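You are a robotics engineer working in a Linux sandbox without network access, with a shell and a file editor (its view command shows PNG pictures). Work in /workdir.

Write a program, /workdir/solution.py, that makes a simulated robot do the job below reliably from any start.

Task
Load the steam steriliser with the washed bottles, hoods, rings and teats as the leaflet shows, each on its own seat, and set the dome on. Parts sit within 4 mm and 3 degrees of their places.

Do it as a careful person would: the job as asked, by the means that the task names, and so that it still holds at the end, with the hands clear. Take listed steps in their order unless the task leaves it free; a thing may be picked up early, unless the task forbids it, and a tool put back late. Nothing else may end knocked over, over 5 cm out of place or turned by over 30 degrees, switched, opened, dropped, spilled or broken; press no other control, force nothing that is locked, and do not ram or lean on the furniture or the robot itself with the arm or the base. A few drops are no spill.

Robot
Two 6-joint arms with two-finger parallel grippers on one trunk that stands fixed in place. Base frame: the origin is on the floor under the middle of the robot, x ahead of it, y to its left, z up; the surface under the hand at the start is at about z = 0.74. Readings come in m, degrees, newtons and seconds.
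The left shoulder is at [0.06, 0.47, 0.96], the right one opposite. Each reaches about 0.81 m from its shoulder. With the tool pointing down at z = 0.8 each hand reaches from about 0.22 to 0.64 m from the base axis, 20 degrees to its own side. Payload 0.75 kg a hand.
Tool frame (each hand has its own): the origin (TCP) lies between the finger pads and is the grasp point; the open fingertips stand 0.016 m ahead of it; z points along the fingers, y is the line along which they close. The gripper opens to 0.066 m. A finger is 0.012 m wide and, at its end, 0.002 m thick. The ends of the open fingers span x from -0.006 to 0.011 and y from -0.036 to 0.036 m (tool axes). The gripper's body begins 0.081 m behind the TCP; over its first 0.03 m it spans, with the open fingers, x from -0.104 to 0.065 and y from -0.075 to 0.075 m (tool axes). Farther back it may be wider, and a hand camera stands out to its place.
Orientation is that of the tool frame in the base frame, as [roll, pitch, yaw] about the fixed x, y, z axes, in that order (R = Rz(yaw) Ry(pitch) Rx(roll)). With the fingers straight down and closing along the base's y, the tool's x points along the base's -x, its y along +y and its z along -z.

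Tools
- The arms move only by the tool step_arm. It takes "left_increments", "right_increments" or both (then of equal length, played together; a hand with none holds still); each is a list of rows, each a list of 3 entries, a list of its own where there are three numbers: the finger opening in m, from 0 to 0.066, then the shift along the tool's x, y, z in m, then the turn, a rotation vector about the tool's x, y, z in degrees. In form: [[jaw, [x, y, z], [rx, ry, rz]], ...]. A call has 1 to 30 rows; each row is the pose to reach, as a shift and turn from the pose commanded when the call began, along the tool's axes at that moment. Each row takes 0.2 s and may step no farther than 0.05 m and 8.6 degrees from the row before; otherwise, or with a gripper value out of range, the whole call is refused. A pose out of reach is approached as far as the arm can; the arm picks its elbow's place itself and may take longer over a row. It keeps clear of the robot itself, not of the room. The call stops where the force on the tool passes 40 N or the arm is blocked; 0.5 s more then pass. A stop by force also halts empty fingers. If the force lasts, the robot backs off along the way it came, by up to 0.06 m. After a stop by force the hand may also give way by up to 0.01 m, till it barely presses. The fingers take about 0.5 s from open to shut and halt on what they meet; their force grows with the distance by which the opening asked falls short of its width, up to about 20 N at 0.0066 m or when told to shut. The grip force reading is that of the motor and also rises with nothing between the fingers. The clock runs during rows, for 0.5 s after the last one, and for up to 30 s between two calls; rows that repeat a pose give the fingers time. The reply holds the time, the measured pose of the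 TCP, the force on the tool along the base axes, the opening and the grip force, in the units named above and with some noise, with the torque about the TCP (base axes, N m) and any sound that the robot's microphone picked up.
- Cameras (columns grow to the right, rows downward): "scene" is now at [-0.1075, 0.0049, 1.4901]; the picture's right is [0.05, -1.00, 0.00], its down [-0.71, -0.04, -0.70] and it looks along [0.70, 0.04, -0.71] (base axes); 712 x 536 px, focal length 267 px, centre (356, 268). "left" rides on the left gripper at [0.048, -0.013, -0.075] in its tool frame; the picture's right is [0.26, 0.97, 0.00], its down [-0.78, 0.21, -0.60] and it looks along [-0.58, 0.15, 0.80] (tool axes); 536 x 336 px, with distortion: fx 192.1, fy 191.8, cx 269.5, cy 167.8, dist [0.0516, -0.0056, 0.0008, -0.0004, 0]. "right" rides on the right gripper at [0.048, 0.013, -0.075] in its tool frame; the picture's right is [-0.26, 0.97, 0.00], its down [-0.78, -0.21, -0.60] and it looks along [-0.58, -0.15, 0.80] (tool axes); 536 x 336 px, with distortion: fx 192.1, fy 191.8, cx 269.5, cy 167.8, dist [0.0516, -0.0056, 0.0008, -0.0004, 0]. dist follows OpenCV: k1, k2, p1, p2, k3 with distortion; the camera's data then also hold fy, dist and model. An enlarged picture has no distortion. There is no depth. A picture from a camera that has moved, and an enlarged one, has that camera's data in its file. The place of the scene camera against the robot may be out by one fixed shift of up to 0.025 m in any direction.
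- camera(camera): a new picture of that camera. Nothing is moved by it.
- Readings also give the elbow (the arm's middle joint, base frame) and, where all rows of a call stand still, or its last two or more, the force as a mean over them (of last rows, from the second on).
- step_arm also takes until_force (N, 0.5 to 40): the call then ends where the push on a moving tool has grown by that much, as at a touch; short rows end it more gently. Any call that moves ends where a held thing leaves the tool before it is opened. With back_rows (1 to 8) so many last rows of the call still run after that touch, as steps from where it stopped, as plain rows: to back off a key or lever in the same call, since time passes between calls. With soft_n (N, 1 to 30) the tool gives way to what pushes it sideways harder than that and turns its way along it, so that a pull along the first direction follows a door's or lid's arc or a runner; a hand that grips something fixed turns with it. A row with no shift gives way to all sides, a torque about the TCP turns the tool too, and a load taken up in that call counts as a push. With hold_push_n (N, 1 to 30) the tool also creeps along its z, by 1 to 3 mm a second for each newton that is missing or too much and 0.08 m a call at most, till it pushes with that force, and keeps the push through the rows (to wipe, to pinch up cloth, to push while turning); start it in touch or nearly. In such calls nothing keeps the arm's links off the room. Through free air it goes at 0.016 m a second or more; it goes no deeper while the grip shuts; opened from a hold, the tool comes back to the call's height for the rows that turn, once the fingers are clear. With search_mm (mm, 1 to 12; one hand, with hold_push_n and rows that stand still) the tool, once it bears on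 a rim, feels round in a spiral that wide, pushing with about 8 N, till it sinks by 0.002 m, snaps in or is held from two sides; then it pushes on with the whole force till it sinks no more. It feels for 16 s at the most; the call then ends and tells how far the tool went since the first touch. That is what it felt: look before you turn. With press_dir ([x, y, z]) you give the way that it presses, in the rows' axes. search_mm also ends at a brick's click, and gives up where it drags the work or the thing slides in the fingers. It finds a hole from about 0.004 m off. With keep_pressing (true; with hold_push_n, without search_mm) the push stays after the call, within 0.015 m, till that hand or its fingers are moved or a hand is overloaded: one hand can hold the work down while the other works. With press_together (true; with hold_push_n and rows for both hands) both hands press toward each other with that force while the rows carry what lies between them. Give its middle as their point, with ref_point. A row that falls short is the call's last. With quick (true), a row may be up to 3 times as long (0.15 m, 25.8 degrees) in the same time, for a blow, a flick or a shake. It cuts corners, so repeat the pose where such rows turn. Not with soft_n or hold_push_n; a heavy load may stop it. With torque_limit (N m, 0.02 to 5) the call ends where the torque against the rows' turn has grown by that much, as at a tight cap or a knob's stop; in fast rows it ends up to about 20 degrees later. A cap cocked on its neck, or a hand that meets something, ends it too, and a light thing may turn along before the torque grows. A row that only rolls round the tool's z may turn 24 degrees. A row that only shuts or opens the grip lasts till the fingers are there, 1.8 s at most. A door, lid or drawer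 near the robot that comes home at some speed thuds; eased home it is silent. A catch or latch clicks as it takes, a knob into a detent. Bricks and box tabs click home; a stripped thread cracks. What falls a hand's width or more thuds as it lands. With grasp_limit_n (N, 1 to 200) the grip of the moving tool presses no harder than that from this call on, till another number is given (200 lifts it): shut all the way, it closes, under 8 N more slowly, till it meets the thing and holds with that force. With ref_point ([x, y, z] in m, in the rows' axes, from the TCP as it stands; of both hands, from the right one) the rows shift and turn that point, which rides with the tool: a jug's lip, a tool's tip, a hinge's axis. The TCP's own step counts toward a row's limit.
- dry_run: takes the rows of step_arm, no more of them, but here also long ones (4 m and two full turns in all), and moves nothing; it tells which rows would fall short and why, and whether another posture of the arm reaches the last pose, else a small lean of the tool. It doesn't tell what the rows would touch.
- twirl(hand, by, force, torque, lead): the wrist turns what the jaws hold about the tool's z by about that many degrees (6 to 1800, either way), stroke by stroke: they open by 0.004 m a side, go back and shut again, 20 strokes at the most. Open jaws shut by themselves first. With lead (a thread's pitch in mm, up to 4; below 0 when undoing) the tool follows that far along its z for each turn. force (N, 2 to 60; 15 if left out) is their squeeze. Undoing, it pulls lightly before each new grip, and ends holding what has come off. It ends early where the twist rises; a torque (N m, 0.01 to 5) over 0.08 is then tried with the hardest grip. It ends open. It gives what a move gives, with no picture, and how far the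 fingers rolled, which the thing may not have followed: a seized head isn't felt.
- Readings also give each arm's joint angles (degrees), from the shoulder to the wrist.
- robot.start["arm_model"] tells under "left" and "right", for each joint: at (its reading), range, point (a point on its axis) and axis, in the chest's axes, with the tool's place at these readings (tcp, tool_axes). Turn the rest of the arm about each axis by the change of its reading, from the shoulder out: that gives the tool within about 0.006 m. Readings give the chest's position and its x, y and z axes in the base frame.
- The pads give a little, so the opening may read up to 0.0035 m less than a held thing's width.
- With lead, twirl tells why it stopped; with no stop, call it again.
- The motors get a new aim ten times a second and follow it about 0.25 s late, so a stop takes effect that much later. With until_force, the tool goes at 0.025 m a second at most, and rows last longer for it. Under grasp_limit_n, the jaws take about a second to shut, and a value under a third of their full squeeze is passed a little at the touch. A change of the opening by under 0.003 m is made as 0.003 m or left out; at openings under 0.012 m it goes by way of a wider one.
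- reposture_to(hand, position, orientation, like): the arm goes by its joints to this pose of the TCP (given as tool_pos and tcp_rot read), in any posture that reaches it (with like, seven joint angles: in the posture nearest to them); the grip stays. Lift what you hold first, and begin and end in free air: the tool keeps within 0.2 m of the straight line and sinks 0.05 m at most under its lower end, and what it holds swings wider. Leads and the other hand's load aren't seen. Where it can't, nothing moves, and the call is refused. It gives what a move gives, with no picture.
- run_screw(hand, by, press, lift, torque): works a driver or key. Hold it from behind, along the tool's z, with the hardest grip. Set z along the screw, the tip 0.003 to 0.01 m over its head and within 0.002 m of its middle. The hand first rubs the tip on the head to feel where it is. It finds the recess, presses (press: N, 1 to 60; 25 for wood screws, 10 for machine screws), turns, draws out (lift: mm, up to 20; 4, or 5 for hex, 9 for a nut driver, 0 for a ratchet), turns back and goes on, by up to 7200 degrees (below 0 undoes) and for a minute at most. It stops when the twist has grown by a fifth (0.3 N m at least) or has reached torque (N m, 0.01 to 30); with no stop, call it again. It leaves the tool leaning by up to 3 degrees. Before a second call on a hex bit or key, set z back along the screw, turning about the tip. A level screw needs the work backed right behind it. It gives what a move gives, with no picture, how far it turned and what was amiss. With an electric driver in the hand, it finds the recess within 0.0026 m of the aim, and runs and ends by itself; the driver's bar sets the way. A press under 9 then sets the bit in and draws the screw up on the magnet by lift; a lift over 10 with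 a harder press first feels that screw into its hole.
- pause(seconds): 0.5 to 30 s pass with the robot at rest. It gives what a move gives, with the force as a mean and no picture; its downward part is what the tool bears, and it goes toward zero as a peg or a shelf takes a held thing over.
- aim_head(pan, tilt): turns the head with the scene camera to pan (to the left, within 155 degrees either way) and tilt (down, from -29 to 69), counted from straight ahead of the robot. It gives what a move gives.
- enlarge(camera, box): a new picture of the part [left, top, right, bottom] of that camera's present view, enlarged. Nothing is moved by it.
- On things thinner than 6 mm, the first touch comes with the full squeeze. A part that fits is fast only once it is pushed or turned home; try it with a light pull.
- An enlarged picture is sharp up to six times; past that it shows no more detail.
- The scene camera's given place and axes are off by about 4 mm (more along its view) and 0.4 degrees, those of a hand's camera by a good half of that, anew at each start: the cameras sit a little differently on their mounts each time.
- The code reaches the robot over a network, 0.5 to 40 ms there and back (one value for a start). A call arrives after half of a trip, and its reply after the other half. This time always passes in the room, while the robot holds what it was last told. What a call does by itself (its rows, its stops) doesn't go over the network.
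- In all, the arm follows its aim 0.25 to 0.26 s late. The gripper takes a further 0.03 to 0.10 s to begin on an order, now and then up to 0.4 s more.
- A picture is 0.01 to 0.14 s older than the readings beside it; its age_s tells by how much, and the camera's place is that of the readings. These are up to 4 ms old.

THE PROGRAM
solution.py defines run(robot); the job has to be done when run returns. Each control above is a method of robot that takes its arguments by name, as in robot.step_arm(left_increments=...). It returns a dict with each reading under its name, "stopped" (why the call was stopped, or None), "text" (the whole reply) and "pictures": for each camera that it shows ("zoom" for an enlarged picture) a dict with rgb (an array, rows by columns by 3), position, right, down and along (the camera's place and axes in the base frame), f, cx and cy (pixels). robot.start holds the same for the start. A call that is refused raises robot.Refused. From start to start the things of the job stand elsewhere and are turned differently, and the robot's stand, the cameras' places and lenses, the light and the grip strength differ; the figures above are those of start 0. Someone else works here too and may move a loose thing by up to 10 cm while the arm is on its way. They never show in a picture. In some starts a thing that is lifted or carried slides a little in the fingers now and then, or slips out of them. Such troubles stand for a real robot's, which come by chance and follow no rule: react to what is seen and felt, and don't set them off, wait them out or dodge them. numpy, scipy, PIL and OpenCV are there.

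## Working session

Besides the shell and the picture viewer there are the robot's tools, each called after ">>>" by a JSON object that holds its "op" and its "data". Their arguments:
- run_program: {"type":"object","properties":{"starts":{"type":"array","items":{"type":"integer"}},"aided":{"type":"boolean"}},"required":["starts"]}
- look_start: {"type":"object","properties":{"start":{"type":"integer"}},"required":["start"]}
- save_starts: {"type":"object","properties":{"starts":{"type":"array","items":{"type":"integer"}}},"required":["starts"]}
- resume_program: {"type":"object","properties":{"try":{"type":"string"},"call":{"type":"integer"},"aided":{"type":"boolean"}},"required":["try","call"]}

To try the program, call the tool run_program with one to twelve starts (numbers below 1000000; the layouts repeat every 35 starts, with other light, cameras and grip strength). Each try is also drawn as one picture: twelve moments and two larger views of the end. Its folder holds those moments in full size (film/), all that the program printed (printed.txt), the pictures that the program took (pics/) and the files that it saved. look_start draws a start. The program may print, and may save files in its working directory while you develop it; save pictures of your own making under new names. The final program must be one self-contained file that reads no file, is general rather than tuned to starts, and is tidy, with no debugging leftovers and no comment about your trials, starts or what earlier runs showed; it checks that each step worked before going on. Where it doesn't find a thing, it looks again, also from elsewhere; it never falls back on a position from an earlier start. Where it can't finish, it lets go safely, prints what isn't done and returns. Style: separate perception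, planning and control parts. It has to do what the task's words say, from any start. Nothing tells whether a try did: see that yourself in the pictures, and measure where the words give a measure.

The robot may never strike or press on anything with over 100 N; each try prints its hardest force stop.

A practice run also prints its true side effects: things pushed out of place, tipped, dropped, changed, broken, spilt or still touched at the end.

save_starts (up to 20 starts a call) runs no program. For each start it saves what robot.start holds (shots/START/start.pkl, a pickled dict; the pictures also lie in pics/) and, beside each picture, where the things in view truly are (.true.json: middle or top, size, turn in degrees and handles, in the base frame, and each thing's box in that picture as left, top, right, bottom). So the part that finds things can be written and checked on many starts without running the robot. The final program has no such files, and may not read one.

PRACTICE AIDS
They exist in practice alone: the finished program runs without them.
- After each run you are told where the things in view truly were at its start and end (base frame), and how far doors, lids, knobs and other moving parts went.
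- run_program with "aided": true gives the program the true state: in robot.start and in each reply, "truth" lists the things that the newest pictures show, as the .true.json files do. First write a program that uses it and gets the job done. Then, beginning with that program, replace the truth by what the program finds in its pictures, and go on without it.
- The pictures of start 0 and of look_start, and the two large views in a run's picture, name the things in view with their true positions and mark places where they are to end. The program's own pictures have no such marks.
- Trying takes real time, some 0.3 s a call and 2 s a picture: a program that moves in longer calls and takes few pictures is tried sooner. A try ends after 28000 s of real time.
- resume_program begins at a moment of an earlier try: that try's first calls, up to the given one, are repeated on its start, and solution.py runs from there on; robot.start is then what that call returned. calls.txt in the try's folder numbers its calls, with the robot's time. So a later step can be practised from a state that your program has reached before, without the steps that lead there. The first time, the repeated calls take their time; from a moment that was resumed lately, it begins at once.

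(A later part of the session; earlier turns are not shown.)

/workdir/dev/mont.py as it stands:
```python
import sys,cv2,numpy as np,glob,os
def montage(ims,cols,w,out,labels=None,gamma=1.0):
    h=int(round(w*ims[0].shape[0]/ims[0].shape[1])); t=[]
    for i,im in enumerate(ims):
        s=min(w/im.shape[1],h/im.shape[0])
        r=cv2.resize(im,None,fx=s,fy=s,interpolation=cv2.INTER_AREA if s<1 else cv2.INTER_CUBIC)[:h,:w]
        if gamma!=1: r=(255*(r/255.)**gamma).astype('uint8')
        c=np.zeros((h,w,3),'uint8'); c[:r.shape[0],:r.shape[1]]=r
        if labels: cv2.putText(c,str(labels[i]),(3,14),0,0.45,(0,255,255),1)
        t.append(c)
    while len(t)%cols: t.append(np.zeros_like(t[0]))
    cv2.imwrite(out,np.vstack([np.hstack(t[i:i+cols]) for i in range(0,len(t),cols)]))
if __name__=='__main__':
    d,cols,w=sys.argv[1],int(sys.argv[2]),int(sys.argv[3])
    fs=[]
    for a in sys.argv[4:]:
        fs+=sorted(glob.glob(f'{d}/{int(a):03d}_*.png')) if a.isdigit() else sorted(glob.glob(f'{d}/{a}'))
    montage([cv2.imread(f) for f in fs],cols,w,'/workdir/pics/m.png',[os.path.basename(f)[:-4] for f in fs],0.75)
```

View /workdir/pics/m27b.png

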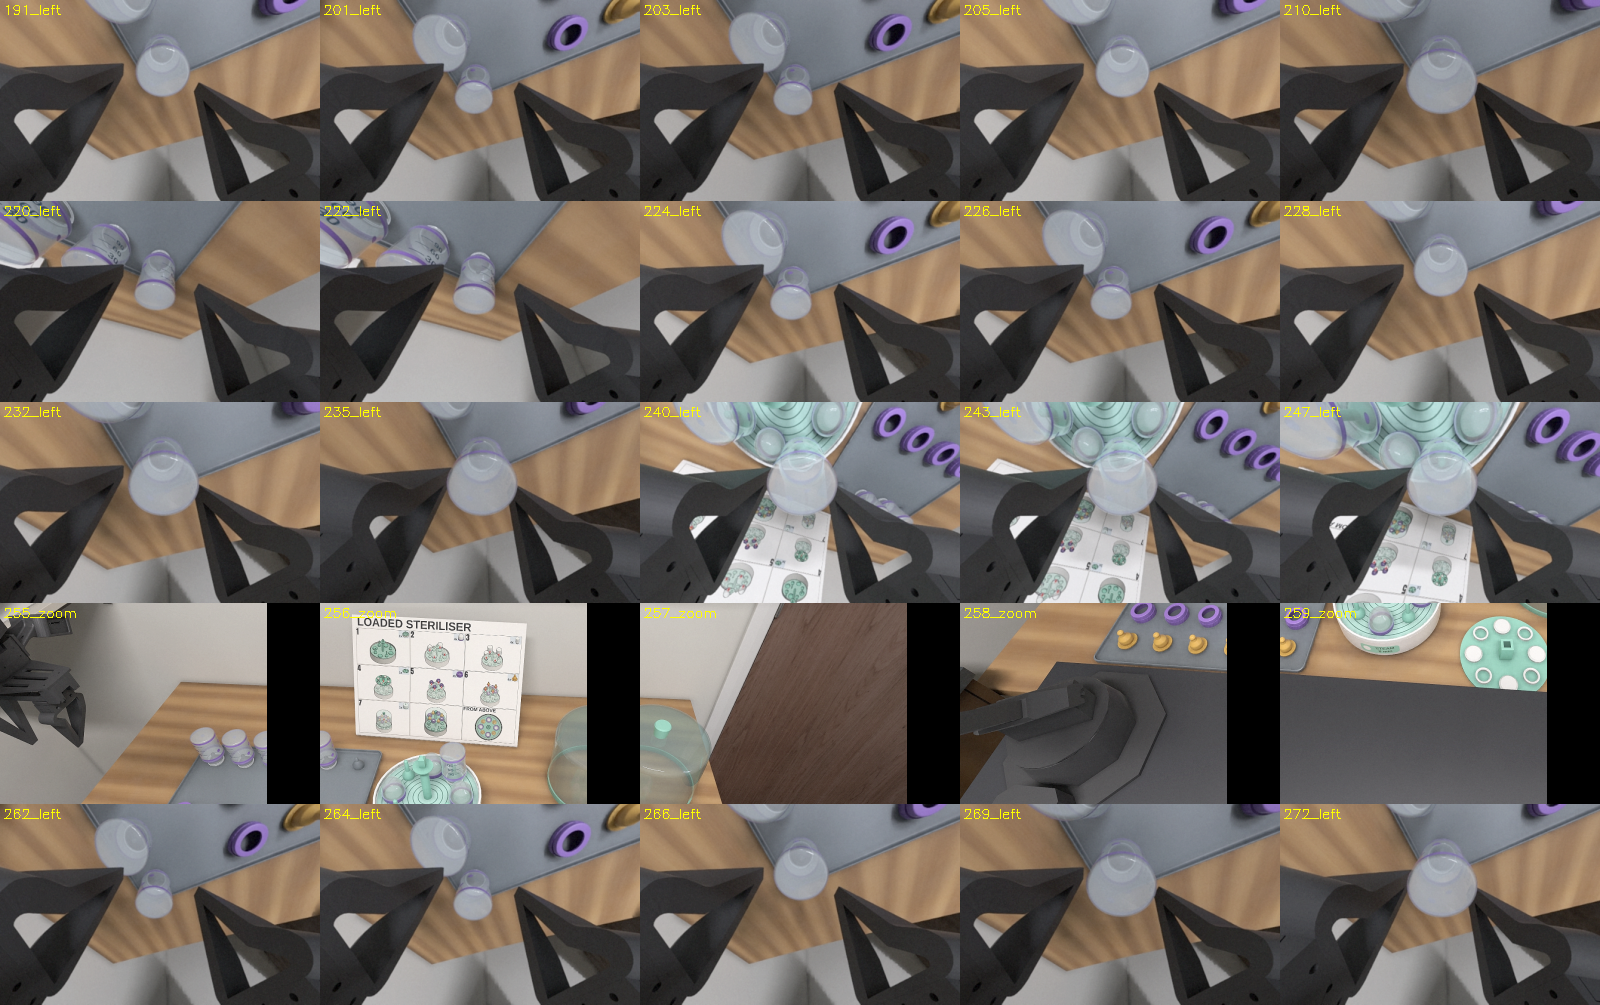

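```bash
cd /workdir && cat src/70_job.py 2>/dev/null || ls src
```

```text
# =====================================================================================
# The job
# =====================================================================================

PARKED = {"left": pose([0.25, 0.55, 1.1], DOWN), "right": pose([0.25, -0.5, 1.1], DOWN)}
LEEWAY = 0.1        # how far someone else may move a thing while a hand is on its way
MOST_IDLE_ROUNDS = 8


def has_slid(local, planned):
    """Whether a thing sits in the hand so differently that the hand's way has to be planned again."""
    step = difference(inverse(local), inverse(planned))
    return norm(step[:3]) > 5 * MM or norm(step[3:]) > 5


class Job:
    def __init__(self, robot):
        self.room = Room()
        self.arms = [Arm(robot, side) for side in SIDES]
        self.eyes = Eyes(robot, self.arms, self.room)
        self.planner = Planner(self.arms, self.room)

    def travel(self, arm, goal, leeway=0.0):
        """Go by a clear way to a pose over the goal; tells whether the reach allowed that."""
        margin = TRAVEL_MARGIN + 2 * max(arm.uncertainty(arm.tool.place), arm.uncertainty(goal))
        for sink in (0, max(arm.tool.position[2] - goal[2, 3], 0)):
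            path, whole = self.planner.route(arm, raised(arm.tool.place, -sink), goal, margin,
                                             arm.held, arm.held and inverse(arm.held.local), leeway=leeway)
            if whole:
                break
        arm.follow(path, FAST)
        return whole

    def park(self, arm):
        if miss(arm.tool.place, PARKED[arm.side])[0] > 50:
            self.travel(arm, PARKED[arm.side], LEEWAY)

    def make_way(self, arm):
        for other in self.arms:
            if other is not arm:
                self.park(other)

    def look_round(self, arm, unsure):
        """Take a hand picture; an empty hand, which is to go down among loose things, stops if one of them has gone."""
        picture = self.eyes.look(arm, unsure)
        if self.eyes.strays and not arm.held:
            raise Setback("a loose thing is not seen where it was, and may be in the way")
        return picture

    def approach(self, arm, goal, unsure=None):
        """Come to hover over the goal, with looks on the way until the hand's place is sure.

        A thing that may have been moved serves as a landmark only where the others are not enough.
        """
        for attempt in range(6):
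            arrived = self.travel(arm, goal)
            picture = self.look_round(arm, unsure if attempt < 2 else None)
            if arrived and arm.uncertainty(goal) < 3 * MM:
                return picture
        if not arm.held:
            arm.forget_calibration()
        raise Setback(f"the {arm.side} hand could not get its bearings")

    def take_bearings(self, arm, kind):
        """Look from one place after another until it is known where the hand truly is."""
        for lookout in self.planner.lookouts(arm, kind):
            if arm.calibration.lost:
                self.travel(arm, lookout, LEEWAY)
                self.eyes.look(arm)

    def rehearse(self, move):
        """Get the hand's bearings at the goal while it is empty, as a wide load will block its camera's view."""
        goal = move.goal @ move.grip
        if move.thing.kind.count == 1 and move.arm.uncertainty(goal) > 1.6 * MM:
            self.approach(move.arm, goal @ pose([0, 0, -60 * MM]))
            self.approach(move.arm, goal)

    def pick(self, move):
        arm, thing = move.arm, move.thing

        def sight(picture, shift):
            if not self.eyes.refit(thing, picture, standing_doubt(thing, shift)):
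                self.eyes.refuted.add(thing)
                raise Setback(f"the {thing.kind.name} is not where it was")

        self.room.relabel(thing, move.start)
        viewpoint = self.planner.viewpoint(move)
        self.travel(arm, viewpoint, LEEWAY)
        self.look_round(arm, thing)
        sight(self.approach(arm, viewpoint, thing), 3)
        self.approach(arm, thing.place @ move.grip, thing)
        above = max(arm.tool.position[2] - (thing.place @ move.grip)[2, 3], 0)
        arm.bring(arm.tool, raised(thing.place @ move.grip, above), [2, 5, 2, 2])
        arm.bring(arm.tool, thing.place @ move.grip, [1.5, 1.5, 1.5, 2])
        sight(self.eyes.look(arm, thing), 1.5)
        if np.any(miss(arm.tool.place, thing.place @ move.grip) > [1.3, 1.5, 1.5, 2]):
            arm.bring(arm.tool, thing.place @ move.grip, [1.3, 1.5, 1.5, 2])
        arm.grasp(thing)
        self.lift(arm)

    def lift(self, arm):
        """Raise the thing just gripped, by way of a place that is open to above."""
        start, way_out = arm.tool.place, self.planner.way_out(arm)
        arm.taken_from = way_out @ arm.taken_from
        hovering = raised(start, HOVER)
        arm.follow([hovering, way_out @ hovering, way_out @ raised(start, (lift_off(arm.held.kind) + 5) * MM)])
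        self.check_grip(arm, self.eyes.look(arm))

    def check_grip(self, arm, picture):
        if not (arm.feels(arm.held.kind) and self.eyes.see_in_hand(arm, picture)):
            raise Setback(f"the {arm.held.kind.name} is not seen in the hand")

    def line_up(self, arm, goal, sideways):
        """Bring the held thing to a pose, and correct until the pictures show it there; tells whether it got there."""
        tolerances = np.array([sideways, 1.5, 1.2, 2])
        for _ in range(4):
            arm.bring(arm.held, goal, tolerances * 0.7)
            before = arm.held.place
            self.check_grip(arm, self.eyes.look(arm))
            _, rise, tipping, _ = miss(arm.held.place, before)
            if rise > 5 or tipping > 6:     # it has caught on something, or slid far
                return False
            if arm.bears or np.all(miss(arm.held.place, goal) < tolerances):
                break
        return np.all(miss(arm.held.place, goal) < 2 * tolerances)

    def lower(self, arm, goal):
        """Bring the held thing down to its goal by stages; tells whether it got there."""
        arm.bring(arm.held, at_height(goal, arm.held.position[2]), [2, 5, 2, 2])
        stages = arm.held.kind.handling.stages
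        return all(self.line_up(arm, raised(goal, height * MM), sideways) for height, sideways in stages)

    def kept_up(self, move, carrier):
        """The move, with its goal following what a new look shows of the seat's carrier."""
        goal = inverse(carrier.place) @ move.goal
        if not self.eyes.confirm(carrier, self.eyes.close_up(carrier)):
            self.eyes.survey()      # the way back must not be planned round its old place
            raise Setback(f"the {carrier.kind.name} is not where it was")
        return move._replace(goal=carrier.place @ goal)

    def come_over(self, move, carrier):
        """Take the held thing well over its goal; tells the move as it stands after looks at the carrier before and after."""
        move = self.kept_up(move, carrier)
        self.travel(move.arm, move.goal @ move.grip, LEEWAY)
        return self.kept_up(move, carrier)

    def carry(self, move):
        """Bring the held thing to its goal, which is turned and approached anew whenever it has slid; tells that goal."""
        arm, grip, goal = move.arm, inverse(move.grip), move.goal
        for _ in range(4):
            if has_slid(arm.held.local, grip):
                grip, goal = arm.held.local, self.planner.turned_for_grip(arm, goal)
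                if goal is None:
                    break
            self.check_grip(arm, self.approach(arm, goal @ inverse(arm.held.local)))
            if not has_slid(arm.held.local, grip) and self.lower(arm, goal):
                return goal
        raise Setback(f"the {arm.held.kind.name} does not go to its place in this grip")

    def put(self, arm, goal):
        """Let go of the held thing, and see that it stays at its goal."""
        thing = arm.held
        arm.release()
        thing.local = goal
        pictures = [self.eyes.look(arm, thing)] + ([self.eyes.close_up(thing)] if thing.kind is DOME else [])
        fit = self.eyes.see_at_rest(thing, *pictures)
        if support(fit) > 0.35:
            thing.local = fit.local
        self.room.settle(thing)
        self.travel(arm, arm.tool.place)
        if not (support(fit) > 0.35 and thing.sits_on(goal)):
            raise Setback(f"the {thing.kind.name} is not seen to sit where it was put")

    def put_back(self, arm):
        """Set the held thing down where it was taken from, without relying on the cameras.

        If it has tipped so far that the hand cannot hold it upright there, the ground turns it back in the fingers.
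        """
        place = self.planner.turned_for_grip(arm, arm.taken_from)
        goal = arm.taken_from @ inverse(arm.first_grip) if place is None else place @ inverse(arm.held.local)
        try:
            self.travel(arm, goal, LEEWAY)
            arm.bring(arm.tool, at_height(goal, arm.tool.position[2]), [2, 5, 2, 2])
            arm.bring(arm.tool, raised(goal, 1.5 * MM), [2, 1.5, 2, 2], tries=2)
        finally:
            arm.release()

    def stand_back(self):
        """Put back what the hands hold, and take them out of the way."""
        for arm in self.arms:
            if arm.held and arm.feels(arm.held.kind):
                self.put_back(arm)
            elif arm.held:
                self.room.remove(arm.held)
                arm.release()
            self.park(arm)

    def inspect(self, kind, picture):
        """If a picture seems to show a fallen thing, take a close look at it."""
        picture = self.eyes.unexplained(picture)
        suspect = self.eyes.suspect(kind, picture) if self.eyes.missing(kind) else None
        if suspect:
            arm, viewpoint = self.planner.inspection(suspect)
            self.room.append(suspect)
            try:
                self.make_way(arm)
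                self.take_bearings(arm, kind)
                self.travel(arm, viewpoint, LEEWAY)
                self.eyes.look(arm, suspect)
                self.travel(arm, viewpoint)
                near = self.eyes.look(arm, suspect)
            finally:
                self.room.remove(suspect)
            self.eyes.bear_out(suspect, picture, near)

    def search(self, kind, overview):
        """Look for missing things, standing or fallen: in the overview, and then with the hands' cameras."""
        self.inspect(kind, overview)
        for arm in self.arms:
            for lookout in self.planner.lookouts(arm, kind):
                if self.eyes.missing(kind):
                    self.make_way(arm)
                    self.travel(arm, lookout, LEEWAY)
                    picture = self.eyes.look(arm)
                    self.eyes.find(kind, picture)
                    self.inspect(kind, picture)

    def do_step(self, kind):
        """Seat all things of one kind; each takes one move, or more by way of stopovers."""
        for _ in range(3 * kind.count):
            if not self.room.free_seats(kind):
                return
            if not self.room.loose(kind):
                raise Setback(f"a {kind.name} is not to be found")
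            seat, carrier = self.planner.next_seat(kind)
            move = self.planner.next_move(self.room.loose(kind), seat)
            if move is None:
                for arm in self.arms:       # the reach is known better once the hands have their bearings
                    self.make_way(arm)
                    self.take_bearings(arm, kind)
                raise Setback(f"there is no way to bring a {kind.name} to its seat")
            self.make_way(move.arm)
            move.arm.jaw = open_width(move.thing.kind)
            self.take_bearings(move.arm, kind)
            self.rehearse(move)
            self.pick(move)
            self.put(move.arm, self.carry(self.come_over(move, carrier)))

    def run(self):
        """Work through the leaflet, with a new look after each step or setback; give up after many rounds without headway."""
        idle_rounds, least_left = 0, math.inf
        while idle_rounds < MOST_IDLE_ROUNDS:
            try:
                self.stand_back()
                overview = self.eyes.survey()
                if not self.room.undone():
                    print("The steriliser is loaded and its dome is on.")
                    return
                kind, _ = self.room.undone()[0]
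                self.search(kind, overview)
                self.do_step(kind)
            except Setback as setback:
                print(f"Setback: {setback}.")
            left = sum(count for _, count in self.room.undone())
            idle_rounds, least_left = 0 if left < least_left else idle_rounds + 1, min(left, least_left)
        with contextlib.suppress(Setback):
            self.stand_back()
        print("Not done:", ", ".join(f"{count} x {kind.name}" for kind, count in self.room.undone()))


def run(robot):
    Job(robot).run()
```

```bash
cd /workdir && cat src/40_seeing.py
```

```text
# =====================================================================================
# Perception: what the cameras tell about the room and the hands
# =====================================================================================

WORKSPACE = (0.15, -0.52, 0.80, 0.72)       # x0, y0, x1, y1 of the table top that is searched
ENLARGEMENT = 4
FEW_POINTS = 20     # with fewer edge points in view, a picture tells nothing about a thing
GAZES = [(0, 50), (15, 42), (-15, 42)]      # pans and tilts of the head that are tried if the steriliser is not seen


def turns_of(kind):
    """The turns from which fits must start to find a thing that is turned anyhow."""
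    return range(-kind.period // 2, max(kind.period // 2, 1), 15)


def standing_doubt(thing, shift):
    """How a thing at rest may be off."""
    askew = tilt_of(thing.place) > 2
    return doubt(shift, 2 if askew else 0.8, 3 * askew, 0.7 * shift if thing.kind.period or askew else 0)


def grip_doubt(thing, slide):
    """How a held thing may be off, in the tool's axes: it slides and turns most readily between the pads."""
    sideways, twist = (0.7 + 0.1 * slide) * MM, 0.8 + 0.4 * slide
    twists = about(PAD - thing.local[:3, 3], np.diag([slide * MM, sideways, slide * MM, twist, 1.5 * slide, twist]))
    return block_diag(twists, 0.03) if thing.kind.handling.soft else twists


class Eyes:
    """Keeps the room, and the hands' calibrations, in step with the pictures."""

    def __init__(self, robot, arms, room):
        self.robot, self.arms, self.room = robot, arms, room
        self.overview = robot.start["pictures"]["scene"]
        self.scene_camera = Frame(camera_pose(self.overview))
        self.gazes, self.dice = itertools.cycle(GAZES), np.random.default_rng(0)
        # Loose things that a hand's camera missed in passing, now or earlier, and those that it missed from close by.
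        self.strays, self.rechecked, self.refuted = set(), set(), set()
        for arm in arms:
            self.see_mount(arm, Picture(robot.start["pictures"][arm.side], arm.camera))

    @staticmethod
    def see_mount(arm, picture):
        """Find how a camera sits on its hand, from the first picture that shows both fingertips clearly."""
        if not arm.mount_known and arm.held is None:
            fingers = Thing(None, np.eye(4), arm.tool, fingertip_shape(arm.opening))
            unknowns = np.kron(np.eye(2), arm.camera.local[:3, :3]) @ doubt(1.3, 2.6, 0.15, 0.15)
            fit = locate(arm.camera, unknowns, [picture], [fingers], [])
            if support(fit) > 0.85:
                arm.camera.local, arm.mount_known = fit.local, True

    def turn_head(self):
        correction = self.scene_camera.local @ inverse(camera_pose(self.overview))
        pan, tilt = next(self.gazes)
        self.robot.aim_head(pan=pan, tilt=tilt)
        self.overview = self.robot.camera(camera="scene")["pictures"]["scene"]
        self.scene_camera.local = correction @ camera_pose(self.overview)

    def scene_picture(self, points):
        """Enlarged scene pictures round the points, joined into one, with the arms left out."""
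        whole = Picture(self.overview, self.scene_camera)
        pixels = np.clip(whole.project(apply(inverse(self.scene_camera.place), points)), 0, whole.size)
        tile = whole.size // ENLARGEMENT
        counts = np.clip(np.ceil(np.ptp(pixels, axis=0) / tile), 1, ENLARGEMENT).astype(int)
        corner = np.clip((pixels.min(0) + pixels.max(0) - counts * tile) / 2, 0, whole.size - counts * tile).astype(int)
        tiles = [[self.robot.enlarge(camera="scene", box=[int(edge) for edge in (*start, *(start + tile))])["pictures"]["zoom"]
                  for start in (corner + tile * [column, row] for column in range(counts[0]))] for row in range(counts[1])]
        joined = np.vstack([np.hstack([data["rgb"] for data in row]) for row in tiles])
        picture = Picture({**tiles[0][0], "rgb": joined}, self.scene_camera)
        box = 45 * MM * np.array(list(itertools.product((-1, 1), repeat=3)))
        for arm in self.arms:
            for prism in hand_prisms(arm.side, arm.opening):
                picture.cover(apply(arm.tool.place, prism.reshape(-1, 3)))
            joints = arm.chain.links(arm.joints)[[1, 2, 4], :3, 3]
            for one, other in zip(joints, joints[1:]):
                picture.cover(np.r_[one + box, other + box])
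        return picture

    def close_up(self, thing):
        return self.scene_picture([apply(thing.place, thing.shape.middle)])

    def hand_picture(self, arm):
        data = self.robot.camera(camera=arm.side)["pictures"][arm.side]
        picture = Picture(data, arm.camera)
        self.see_mount(arm, picture)
        for prism in finger_prisms(arm.opening):
            picture.cover(apply(arm.tool.place, prism.reshape(-1, 3)))
        return picture

    def orient(self, arm, picture, landmarks):
        """Find where the hand truly is from things whose places are known; tells whether that worked."""
        unknowns = arm.calibration.doubt(arm.joints)
        starts = [None, *self.dice.normal(size=(12 if arm.calibration.lost else 0, 6))]
        fit = max((locate(arm.tool, unknowns, [picture], landmarks, self.room, start) for start in starts),
                  key=lambda fit: support(fit) - 0.005 * norm(fit.change) ** 2)
        trusted = support(fit) > 0.45 and sum(fit.found.values()) >= 25 and norm(fit.change) < 7
        if trusted:
            arm.calibration.learn(arm.joints, fit)
            arm.set_reading(arm.reading)
        return trusted

    def note_strays(self, arm, picture):
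        """Note the loose things near a hand that its picture should show and does not; each counts once."""
        for thing in filter(self.room.is_loose, set(self.room) - self.rechecked - {arm.held}):
            if norm(thing.position - arm.tool.position) < 0.25 and not self.room.has_fallen(thing):
                outline = Outline(picture, thing, self.room)
                if len(outline) >= FEW_POINTS and np.mean(outline.match(4)[1] > 0.4) < 0.2:
                    self.strays.add(thing)

    def look(self, arm, unsure=None):
        """Take a hand picture and orient the hand by all that stands still, but for one thing."""
        picture = self.hand_picture(arm)
        if self.orient(arm, picture, [thing for thing in self.room if thing not in (unsure, arm.held)]):
            self.note_strays(arm, picture)
        return picture

    def fit(self, thing, unknowns, *pictures):
        """Fit a thing, as one body with what is seen to ride on it."""
        riders = [rider for rider in self.room.riders(thing) if rider.kind.count > 1 and not self.room.is_covered(rider)]
        return locate(thing, unknowns, pictures, [thing, *riders], self.room)

    def refit(self, thing, picture, unknowns):
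        """Correct a thing's place from a picture; tells whether it was seen."""
        fit = self.fit(thing, unknowns, picture)
        seen = support(fit) > 0.4 and norm(fit.change) < 5
        if seen:
            thing.local = fit.local
        return seen

    def see_in_hand(self, arm, picture):
        """Correct the place of a held thing: near where it was gripped, unless the picture clearly shows that it slid."""
        thing = arm.held
        thing.local = arm.grip
        firm, slid = (self.fit(thing, grip_doubt(thing, slide), picture) for slide in (0.7, 6))
        fit = slid if support(slid) > support(firm) + 0.15 or norm(firm.change) > 3.5 else firm
        seen = support(fit) > 0.4
        if seen:
            thing.local = fit.local
        if thing.kind is DOME:      # its rim hangs too far below the hand's own camera
            seen = self.refit(thing, self.close_up(thing), about(PAD - thing.local[:3, 3], doubt(0.3, 0.3, 2, 2)))
        if fit is slid or thing.kind is DOME:
            arm.grip = thing.local
        return seen

    def see_at_rest(self, thing, *pictures):
        """The fit of a thing that rests on something: level, unless the pictures clearly show it askew."""
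        yaw = 2 if thing.kind.period or tilt_of(thing.place) > 45 else 0
        wide = doubt(4, 4, 6, yaw) if thing.kind.handling else doubt(4, yaw=yaw)
        level, askew = (self.fit(thing, unknowns, *pictures) for unknowns in (doubt(1.5, 0.7, 0.5, yaw), wide))
        leaning = miss(askew.local, thing.local)[2] > 4 * askew.spread[3:5].max()
        return askew if support(askew) > support(level) + (0.05 if leaning else 0.17) else level

    def confirm(self, thing, picture):
        """Follow a shift of a thing; False where the picture has a free view of its place and does not show it."""
        fit = self.see_at_rest(thing, picture)
        if support(fit) > 0.6 and fit.expected[thing] >= 30:
            thing.local = fit.local
            self.room.settle(thing)
        return fit.expected[thing] < FEW_POINTS or support(fit) > (0.25 if self.room.is_seated(thing) else 0.45)

    def missing(self, kind):
        return kind.count - len(self.room.of_kind(kind))

    def try_places(self, thing, picture, places, unknowns):
        """Move a thing to that one of the places where it fits the picture best; tells that fit."""
        fits = []
        for thing.local in places:
            fits.append(locate(thing, unknowns, [picture], self.room.stack(thing), self.room))
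        best = max(fits, key=support)
        thing.local = best.local
        return best

    def catch_up(self, carrier, picture):
        """If a carrier has gone, move it, with all that rides on it, to where the picture shows it best."""
        home = carrier.local
        if support(self.try_places(carrier, picture, [home], doubt(1.5, yaw=2))) < 0.65:
            spots = [home, *(place for _, place in scan(picture, carrier.kind, WORKSPACE, TABLE)[:4])]
            places = [upright(spot[:3, 3], bearing(home[:3, 0]) + turn) for spot in spots for turn in turns_of(carrier.kind)]
            self.try_places(carrier, picture, [home, *places], doubt(3, yaw=5))

    def take_in(self, kind, picture, places, unknowns, least=0.55):
        """Add a thing if it fits the picture well at one of the places."""
        thing = Thing(kind, None)
        fit = self.try_places(thing, picture, places, unknowns)
        if support(fit) > least and fit.found[thing] >= FEW_POINTS:
            self.room.append(thing)
            self.room.settle(thing)

    def unexplained(self, picture):
        """A copy of a picture, tied to where it was taken, that leaves out the main edges of the known things."""
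        rest = copy.copy(picture)
        rest.camera, rest.covered = Frame(picture.camera.place), picture.covered.copy()
        for thing in self.room:
            marks = Thing(thing.kind, thing.place, shape=thing.kind.mark if thing.kind.count == 1 else None)
            outline = Outline(picture, marks, [other for other in self.room if other is not thing])
            for pixel in np.rint(outline.pixels).astype(int).tolist():
                cv2.circle(rest.covered, pixel, 4, 1, -1)
        return rest

    def find(self, kind, picture):
        """Add the missing things of a kind that the picture shows upright, on free ground or on their seats."""
        if not self.missing(kind):
            return
        picture, unknowns = self.unexplained(picture), doubt(3, 12 * (self.room.origin is None), 0, 5 if kind.period else 0)
        for seat, _ in self.room.free_seats(kind):
            if self.missing(kind):
                self.take_in(kind, picture, [seat], unknowns / 2)
        for _, place in scan(picture, kind, WORKSPACE, TABLE + 2 * MM)[:4 * self.missing(kind) + 8]:
            spot = self.room.ground(place[:3, 3])
            if self.missing(kind) and not self.room.is_taken(spot, kind.radius):
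                self.take_in(kind, picture, [upright(spot, yaw) for yaw in turns_of(kind)], unknowns)

    def fit_fallen(self, kind, places, *pictures):
        """The best fit of a thing that may lie anyhow near one of the places."""
        def fit_from(place):
            thing = Thing(kind, place)
            fit = locate(thing, about(place[:3, :3] @ kind.mark.middle, doubt(5, 5, 10, 10)), pictures, [thing], self.room)
            marks = Thing(kind, fit.local, shape=kind.mark)
            possible = (any(Outline(picture, marks, self.room).is_tinted() for picture in pictures)
                        and not any(other.encloses(apply(fit.local, kind.shape.middle)) for other in self.room))
            return fit if possible else fit._replace(found=Counter())

        return max(map(fit_from, places), key=credit)

    def suspect(self, kind, picture):
        """What looks in the picture like a fallen thing of this kind, on the ground or among its seats; or None."""
        levels = [(TABLE_TOP + np.tile(self.room.origin, 2), TABLE + 2 * MM)]
        for seat, carrier in self.room.seats(kind)[:1]:
            levels.append((np.r_[carrier.position[:2] - 0.12, carrier.position[:2] + 0.12], seat[2, 3] + 4 * MM))
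        peaks = [peak for rotation, (region, level) in itertools.product(leanings(kind), levels)
                 for peak in scan(picture, kind, region, resting(kind, rotation, level * UP)[2, 3], rotation, 1.5)[:3]]
        places = [place for _, place in sorted(peaks, key=lambda peak: -peak[0])[:80]]
        fit = places and self.fit_fallen(kind, places, picture)
        return Thing(kind, fit.local) if fit and credit(fit) > 0.3 else None

    def bear_out(self, suspect, far, near):
        """Add a suspect, in the pose that fits both pictures best, if the near one shows it, too."""
        near, middle = self.unexplained(near), suspect.kind.mark.middle
        places = [pose(apply(suspect.place, middle) - rotation @ middle, rotation) for rotation in leanings(suspect.kind)]
        fit = self.fit_fallen(suspect.kind, [suspect.place, *places], far, near)
        if credit(fit) > 0.45 and credit(self.fit_fallen(suspect.kind, [fit.local], near)) > 0.3:
            self.room.append(Thing(suspect.kind, fit.local))
            self.room.settle(self.room[-1])

    def find_tray(self, picture):
        """Add the tray where most of its edge is found; two of its sides alone would fit anywhere along their length."""
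        peaks = [peak for yaw in range(-40, 41, 8) for peak in scan(picture, TRAY, WORKSPACE, TABLE, rot([0, 0, yaw]), 4)]
        if peaks:
            rough, unknowns = max(peaks, key=lambda peak: peak[0])[1], doubt(8, yaw=4)
            places = [rough @ pose(polar(shift * MM, way)) for way in (0, 90) for shift in range(-90, 91, 30)]
            fits = [self.fit(Thing(TRAY, place), unknowns, picture) for place in places]
            self.take_in(TRAY, picture, [max(fits, key=lambda fit: sum(fit.found.values())).local], unknowns, 0.35)

    def level_scene_camera(self, steriliser, picture):
        """Move the scene camera's frame so that the steriliser stands upright on the table."""
        self.refit(steriliser, picture, doubt(12, 12, 0.5, 2))
        standing = upright([*steriliser.position[:2], TABLE], bearing(steriliser.place[:3, 0]))
        self.scene_camera.local = standing @ inverse(steriliser.place) @ self.scene_camera.local
        steriliser.local, self.room.origin = standing, standing[:2, 3]

    def survey(self):
        """Take, and tell, a picture of the whole table: forget the things that have gone, and find those that are missing."""
        x0, y0, x1, y1 = WORKSPACE
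        picture = self.scene_picture([(x, y, z) for x in (x0, x1) for y in (y0, y1) for z in (TABLE, TABLE + 0.1)])
        self.strays, self.rechecked = set(), self.rechecked | self.strays
        for steriliser in self.room.of_kind(STERILISER):
            self.catch_up(steriliser, picture)
        held = [arm.held for arm in self.arms]
        for thing in [thing for thing in self.room if thing not in held]:
            if not (self.room.is_covered(thing) or self.confirm(thing, picture)):
                self.room.remove(thing)
        self.find(STERILISER, picture)
        if self.missing(STERILISER):
            self.turn_head()
            raise Setback("the steriliser is not to be seen")
        if self.room.origin is None:
            self.level_scene_camera(self.room[0], picture)
        if self.missing(TRAY):
            self.find_tray(picture)
        for kind in (DOME, RACK, RING, TEAT, BOTTLE, HOOD):
            self.find(kind, picture)
        self.room[:] = [thing for thing in self.room if thing not in self.refuted]
        return picture
```

```bash
cd /workdir && cat dev/hooks.py dev/trace.py; cat dev/common.py
```

```text
# ---- development hooks (not part of the final program)
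import pickle, time
np.set_printoptions(precision=4, suppress=True, linewidth=170)
LOG = []
class Recorder:
    def __init__(s, robot):
        s._r = robot; s.start = robot.start; s.Refused = robot.Refused; s.n = 0; s.clock = 0; s.truth = robot.start.get('truth')
    def __getattr__(s, name):
        def call(**kw):
            r = getattr(s._r, name)(**kw); s.n += 1; s.clock = r.get('clock', s.clock); s.last = r
            if r.get('truth'): s.truth = r['truth']
            LOG.append(('call', s.n, name, kw, {k: (v if k != 'pictures' else {c: {a: b for a, b in d.items() if a != 'rgb'} for c, d in v.items()}) for k, v in r.items()}))
            return r
        return call
def draw(picture, things, others, scale=1.5, gamma=0.7, cover=True):
    im = (255 * (np.clip(picture.rgb[:, :, ::-1], 0, 255) / 255.) ** gamma).astype('uint8')
    if cover:
        c, _ = cv2.findContours(picture.covered, cv2.RETR_LIST, cv2.CHAIN_APPROX_NONE); cv2.drawContours(im, c, -1, (0, 160, 0), 1)
    im = cv2.resize(im, None, fx=scale, fy=scale, interpolation=cv2.INTER_CUBIC)
    for t in things:
        o = Outline(picture, t, others)
        if not len(o): continue
        off, sure = o.match(2)
        for i, px in enumerate(o.pixels):
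            c = (0, 0, 255) if sure[i] < 0.4 else (255, 0, 0) if abs(off[i]) < 1.2 else (0, 255, 255)
            cv2.circle(im, tuple((((px + 0.5) * scale - 0.5) * 8).astype(int).tolist()), 8, c, -1, cv2.LINE_AA, 3)
    return im
NAMES = {'steriliser': 'steriliser', 'rack': 'rack', 'hood': 'hood', 'bottle': 'bottle', 'ring': 'ring', 'teat': 'teat', 'dome': 'dome'}
def versus_truth(things, truth):
    if not truth: return
    S = [t for t in truth if 'steriliser' in t['name'] and 'dome' not in t['name']]
    own = [t for t in things if t.kind is STERILISER]
    off = own[0].position[:2] - S[0]['centre'][:2] if S and own else np.zeros(2)
    print('world offset', (off * 1000).round(1))
    for t in things:
        c = [u for u in truth if t.kind.name in u['name']]
        if not c: print('  ', t.kind.name, t.position); continue
        u = min(c, key=lambda u: norm(t.position[:2] - off - u['centre'][:2]))
        print('  ', t.kind.name, t.position, 'err', ((t.position[:2] - off - u['centre'][:2]) * 1000).round(1), 'yaw', round(bearing(t.place[:3, 0]), 1), u['yaw'] + 90)
# ---- development tracing (not part of the final program)
import traceback
STATE = {'robot': None, 'count': 0, 'limit': 99, 'pics': True}
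_print = print
def print(*a):
    with open('trace.txt', 'a') as f: _print(*a, file=f)
    if a and isinstance(a[0], str) and not a[0].startswith('['): _print(*a)
def tag(): return '[%d %.0fs]' % (STATE['robot'].n, STATE['robot'].clock)
def fm(v, k=1): return '(' + ' '.join('%.*f' % (k, x) for x in v) + ')'
def tw(d): return fm(np.r_[d[:3] * 1000, d[3:]])
_locate = locate
LAST = {}
def locate(frame, unknowns, *a):
    LAST['prev'] = LAST.get('fit'); LAST['fit'] = _locate(frame, unknowns, *a); LAST['U'] = unknowns; LAST.setdefault('all', []).append(LAST['fit'])
    return LAST['fit']
def snapshot(eyes):
    return dict(things=[(t.kind.name, t.place.copy(), [a.side for a in eyes.arms if a.tool is t.parent]) for t in eyes.room],
                arms={a.side: (a.tool.place.copy(), a.camera.local.copy(), a.reading.copy(), a.opening) for a in eyes.arms}, scene=eyes.scene_camera.place.copy())
def patch(cls, name):
    def deco(f):
        old = getattr(cls, name); setattr(cls, name, lambda *a, **k: f(old, *a, **k))
    return deco
@patch(Eyes, 'orient')
def _(old, self, arm, picture, landmarks):
    LAST['all'] = []; before = arm.tool.place; ok = old(self, arm, picture, landmarks); f = max(LAST['all'], key=lambda f: support(f) - 0.005 * norm(f.change) ** 2)
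    if len(LAST['all']) > 1: print(tag(), 'LOCK', fm([support(f) for f in LAST['all']], 2))
    print(tag(), '  orient', arm.side[0], ok, 'sup %.2f n %d chi %.1f' % (support(f), sum(f.found.values()), norm(f.change)), tw(difference(f.local, before)), 'sd', tw(np.sqrt(np.diag(LAST['U'] @ f.covariance @ LAST['U'].T))))
    LOG.append(('state', STATE['robot'].n, 'orient', snapshot(self)))
    LAST['pic'] = picture
    return ok
@patch(Eyes, 'refit')
def _(old, self, thing, picture, unknowns, *a, **k):
    before = thing.place; ok = old(self, thing, picture, unknowns, *a, **k); f = LAST['fit']
    after = f.local if thing.parent is None else thing.parent.place @ f.local
    print(tag(), '  refit', thing.kind.name, 'held' if any(a.held is thing for a in self.arms) else '', 'scene' if picture.camera is self.scene_camera else '', ok, 'sup %.2f n %d chi %.1f' % (support(f), sum(f.found.values()), norm(f.change)), tw(difference(after, before)), 'sd', fm(np.sqrt(np.diag(f.covariance)) * np.linalg.norm(unknowns * np.c_[[1e3, 1e3, 1e3, 1, 1, 1]], axis=0)))
    LOG.append(('state', STATE['robot'].n, 'refit', snapshot(self)))
    if STATE['pics']: cv2.imwrite('v%03d.jpg' % STATE['robot'].n, draw(picture, self.room, self.room, 1.5 if picture.size[0] < 600 else 1))
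    return ok
@patch(Arm, 'bring')
def _(old, self, frame, goal, *a, **k):
    n = STATE['robot'].n; r = old(self, frame, goal, *a, **k)
    print(tag(), '  bring', STATE['robot'].n - n, 'calls, z %.1f' % (goal[2, 3] * 1000 - 740), 'left', tw(difference(goal, frame.place)), 'F', STATE['robot'].last[self.side + '_wrist_force'], 'jaw %.1f' % (self.opening * 1000))
    return r
@patch(Arm, 'set_jaw')
def _(old, self, opening, **k):
    r = old(self, opening, **k); l = STATE['robot'].last
    print(tag(), '  jaw', opening, k, '->', self.opening, l[self.side + '_finger_force'])
    return r
@patch(Job, 'travel')
def _(old, self, arm, goal, *a, **k):
    u = arm.uncertainty(goal); r = old(self, arm, goal, *a, **k)
    print(tag(), '  travel', arm.side[0], r, 'sigma %.1f' % (u * 1000), 'left', tw(difference(goal, arm.tool.place)))
    return r
class Enough(BaseException): pass
@patch(Job, 'pick')
def _(old, self, move):
    if STATE['count'] >= STATE['limit']:
        for arm in self.arms: self.park(arm)
        raise Enough()
    STATE['count'] += 1; STATE['job'] = self; STATE['move'] = move
    print(tag(), 'PICK', move.thing.kind.name, move.arm.side, 'tilt %.0f yaws %.0f %.0f' % (180 - tilt_of(move.grip), bearing(move.start[:3, 0]), bearing(move.goal[:3, 0])), fm(move.start[:3, 3], 3), '->', fm(move.goal[:3, 3], 3))
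    return old(self, move)
@patch(Job, 'lower')
def _(old, self, arm, goal):
    t = arm.held
    print(tag(), 'PUT', t.kind.name, '' if norm(difference(goal, STATE['move'].goal)[3:]) < 4 else 'REPLANNED', 'grip error', tw(difference(t.local, inverse(STATE['move'].grip))))
    STATE['goal'] = goal; r = old(self, arm, goal)
    if not r: print(tag(), 'LOWER FAILED')
    return r
@patch(Eyes, 'see_in_hand')
def _(old, self, arm, picture):
    t = arm.held; grip = arm.grip; fits = []
    self.fit = lambda *a: fits.append(Eyes.fit(self, *a)) or fits[-1]
    r = old(self, arm, picture); del self.fit
    print(tag(), '  inhand', t.kind.name, r, 'SLID' if arm.grip is not grip and t.kind is not DOME else '', *('sup %.2f chi %.1f %s' % (support(f), norm(f.change), tw(difference(f.local, grip))) for f in fits[:2]), 'n', fits[0].expected[t], 'sq %.3f' % (t.squash + .03 * fits[0].change[6:].sum()))
    LOG.append(('state', STATE['robot'].n, 'refit', snapshot(self)))
    if t.kind is not DOME: cv2.imwrite('v%03d.jpg' % STATE['robot'].n, draw(picture, self.room, self.room))
    return r
@patch(Eyes, 'see_at_rest')
def _(old, self, thing, *pictures):
    r = old(self, thing, *pictures); a, b = LAST['prev'], LAST['fit']
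    if STATE.get('survey'):
        LAST['gone'].append('%s%s %.2f/%.2f %.1f%s' % (thing.kind.name[:3], '*' if self.room.is_seated(thing) else '', support(a), support(b), miss(r.local, thing.local)[0], ' ASKEW %s' % fm(miss(r.local, thing.local)) if r is b else ''))
        return r
    print(tag(), 'REST', thing.kind.name, 'ASKEW' if r is b else '', 'level %.2f askew %.2f n %d' % (support(a), support(b), b.expected[thing]), fm(miss(a.local, STATE['goal'])), 'askew', fm(miss(b.local, STATE['goal'])), 'sd %.1f' % b.spread[3:5].max())
    cv2.imwrite('v%03d.jpg' % STATE['robot'].n, draw(pictures[0], self.room, self.room))
    home = thing.local; thing.local = r.local; LOG.append(('state', STATE['robot'].n, 'rest', snapshot(self))); thing.local = home
    return r
@patch(Eyes, 'confirm')
def _(old, self, thing, picture):
    inside = STATE.get('survey'); STATE['survey'] = True; before = thing.place
    if not inside: LAST['gone'] = []
    r = old(self, thing, picture); STATE['survey'] = inside
    if not r: LAST['gone'].append('GONE')
    if not inside: print(tag(), '  carrier', *LAST['gone'], tw(difference(thing.place, before)))
    return r
@patch(Eyes, 'scene_picture')
def _(old, self, points):
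    LAST['scene'] = old(self, points); return LAST['scene']
@patch(Eyes, 'survey')
def _(old, self):
    LAST['gone'] = []; STATE['survey'] = True
    try: old(self); p = LAST['scene']
    finally: STATE['survey'] = False
    print(tag(), 'SURVEY', len(self.room), '|'.join(LAST['gone']))
    LOG.append(('state', STATE['robot'].n, 'survey', snapshot(self)))
    cv2.imwrite('s%03d.jpg' % STATE['robot'].n, draw(p, self.room, self.room, 1))
    return p
_init = Setback.__init__
def _setback(self, *a):
    _init(self, *a); print(tag(), 'SETBACK', *a)
Setback.__init__ = _setback
_run = run
def run(robot):
    robot = STATE['robot'] = Recorder(robot); t = time.time()
    try: _run(robot)
    except Enough: pass
    except BaseException: print(traceback.format_exc())
    finally:
        pickle.dump((LOG, robot.start), open('log.pkl', 'wb'))
        for e in LOG:
            if e[0] == 'call' and (e[4].get('stopped') or 'sound' in e[4].get('text', '')): print('NOTE', e[1], e[4].get('stopped'), [l for l in e[4]['text'].splitlines() if 'sound' in l])
        print('END', tag(), 'real %.0f' % (time.time() - t))
import pickle,glob,json,sys,os,time
for _f in sorted(glob.glob('/workdir/src/*.py')): exec(open(_f).read())
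exec(open('/workdir/dev/hooks.py').read().split('# ---- patches')[0])
sys.path.insert(0,'/workdir/dev')
from mont import montage
def load_run(run):
    run=glob.glob(f'/workdir/runs/{run}')[0]
    log,start=pickle.load(open(run+'/log.pkl','rb'))
    return run,log,start
def pic_data(run,entry):
    (c,d),=entry[4]['pictures'].items()
    f=glob.glob(f'{run}/pics/{entry[1]+1:03d}_{c}.*g')[0]
    return {**d,'rgb':cv2.imread(f)[:,:,::-1].copy()}
def mosaic(run,entries):
    ds=[pic_data(run,e) for e in entries]
    cols=sum(d['cy']==ds[0]['cy'] for d in ds)
    return {**ds[0],'rgb':np.vstack([np.hstack([d['rgb'] for d in ds[i:i+cols]]) for i in range(0,len(ds),cols)])}
KINDS={k.name:k for k in (TRAY,STERILISER,RACK,DOME,HOOD,BOTTLE,RING,TEAT)}
def truth_things(truth):
    out=[]
    for t in truth:
        k=[k for n,k in KINDS.items() if n in t['name']][-1] if 'dome' not in t['name'] else DOME
        out.append(Thing(k,upright([*t['centre'][:2],TABLE+(k.count>1)*.004],t['yaw']+90 if k.period else 0)))
    return out
def ba(make,G,free,views,its=(5,3,2,2),spread_=None):
    """make(G)->list of shapes (one per thing in each view); views: (picture, things, frame, unknowns)"""
    for reach in its:
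        H=np.eye(len(free))*.05; g=np.zeros(len(free)); keep=[]; st=[]
        base=make(G); alts=[make({**G,k:G[k]+1e-4}) for k in free]
        for pic,things,shown,frame,U in views:
            for t in things:
                if t.kind.name in base: t.shape=base[t.kind.name]
            A=np.eye(U.shape[1]); B=np.zeros((U.shape[1],len(free))); bp=np.zeros(U.shape[1]); home=frame.local
            for t in shown:
                o=Outline(pic,t,things)
                if len(o)<5: continue
                off,sure=o.match(reach); eye=inverse(o.place())[:3,3]; Jp=[]
                for u in U.T:
                    frame.local=twisted(home,u*1e-4); Jp.append(np.sum((o.project()-o.pixels)*o.normals,1)/1e-4)
                frame.local=home; Jp=np.array(Jp).T; Jg=np.zeros((len(o),len(free)))
                if t.kind.name in base:
                    allp=t.shape.edges(eye).points; idx=[np.argmin(np.abs(allp-p).sum(1)) for p in o.points]
                    for i,a in enumerate(alts):
                        q=a[t.kind.name].edges(eye).points
                        if len(q)==len(allp): Jg[:,i]=np.sum((pic.project(apply(o.place(),q[idx]))-o.pixels)*o.normals,1)/1e-4
                w=sure**2/(1+(off/max(.6,reach/2))**2)**2
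                A+=Jp.T@(w[:,None]*Jp); B+=Jp.T@(w[:,None]*Jg); bp+=Jp.T@(w*off); H+=Jg.T@(w[:,None]*Jg); g+=Jg.T@(w*off)
                st.append((np.sqrt((w*off**2).sum()/(w.sum()+1e-9)),((sure>.4)&(abs(off)<1.2)).mean()))
            Ai=np.linalg.inv(A); H-=B.T@Ai@B; g-=B.T@Ai@bp; keep.append((frame,U,Ai,B,bp))
        d=np.linalg.solve(H,g)
        for k,x in zip(free,d): G[k]+=x
        for frame,U,Ai,B,bp in keep: frame.local=twisted(frame.local,U@(Ai@(bp-B@d)))
    print('rms,support',np.mean(st,0)); print(', '.join(f'{k}={G[k]:.2f}({s:.2f})' for k,s in zip(free,np.sqrt(np.diag(np.linalg.inv(H))))))
def pic_files(run,log):
    calls=[e for e in log if e[0]=='call' and e[2] in('camera','enlarge')]
    files=sorted((f for f in glob.glob(run+'/pics/*.png') if not os.path.basename(f).startswith('000')),key=lambda f:int(os.path.basename(f).split('_')[0]))
    return {c[1]:(c,f) for c,f in zip(calls,files)}
def data_of(entry):
    c,f=entry; (k,d),=c[4]['pictures'].items()
    return {**d,'rgb':cv2.imread(f)[:,:,::-1].copy()}
def restore(snap,entry):
    """things, tools, picture of a logged state"""
    side=entry[0][3]['camera']; tools={s:Frame(v[0].copy()) for s,v in snap['arms'].items()}
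    things=[]
    for n,p,par in snap['things']:
        t=Thing(KINDS[n],p.copy())
        if par: t.attach(tools[par[0]])
        things.append(t)
    pic=Picture(data_of(entry),Frame(snap['arms'][side][1].copy(),tools[side]))
    for prism in finger_prisms(snap['arms'][side][3]): pic.cover(apply(tools[side].place,prism.reshape(-1,3)))
    return things,tools,pic
def scene_of(run,log,n,snap):
    P=pic_files(run,log); es=[]
    while n in P and P[n][0][2]=='enlarge': es.insert(0,P[n]); n-=1
    ds=[data_of(e) for e in es]
    cols=sum(d['cy']==ds[0]['cy'] for d in ds)
    d={**ds[0],'rgb':np.vstack([np.hstack([d['rgb'] for d in ds[i:i+cols]]) for i in range(0,len(ds),cols)])}
    return Picture(d,Frame(snap['scene'].copy()))
def things_of(snap):
    room=Room(Thing(KINDS[n],p.copy()) for n,p,_ in snap['things']); room.origin=room.of_kind(STERILISER)[0].position[:2]; return room
```

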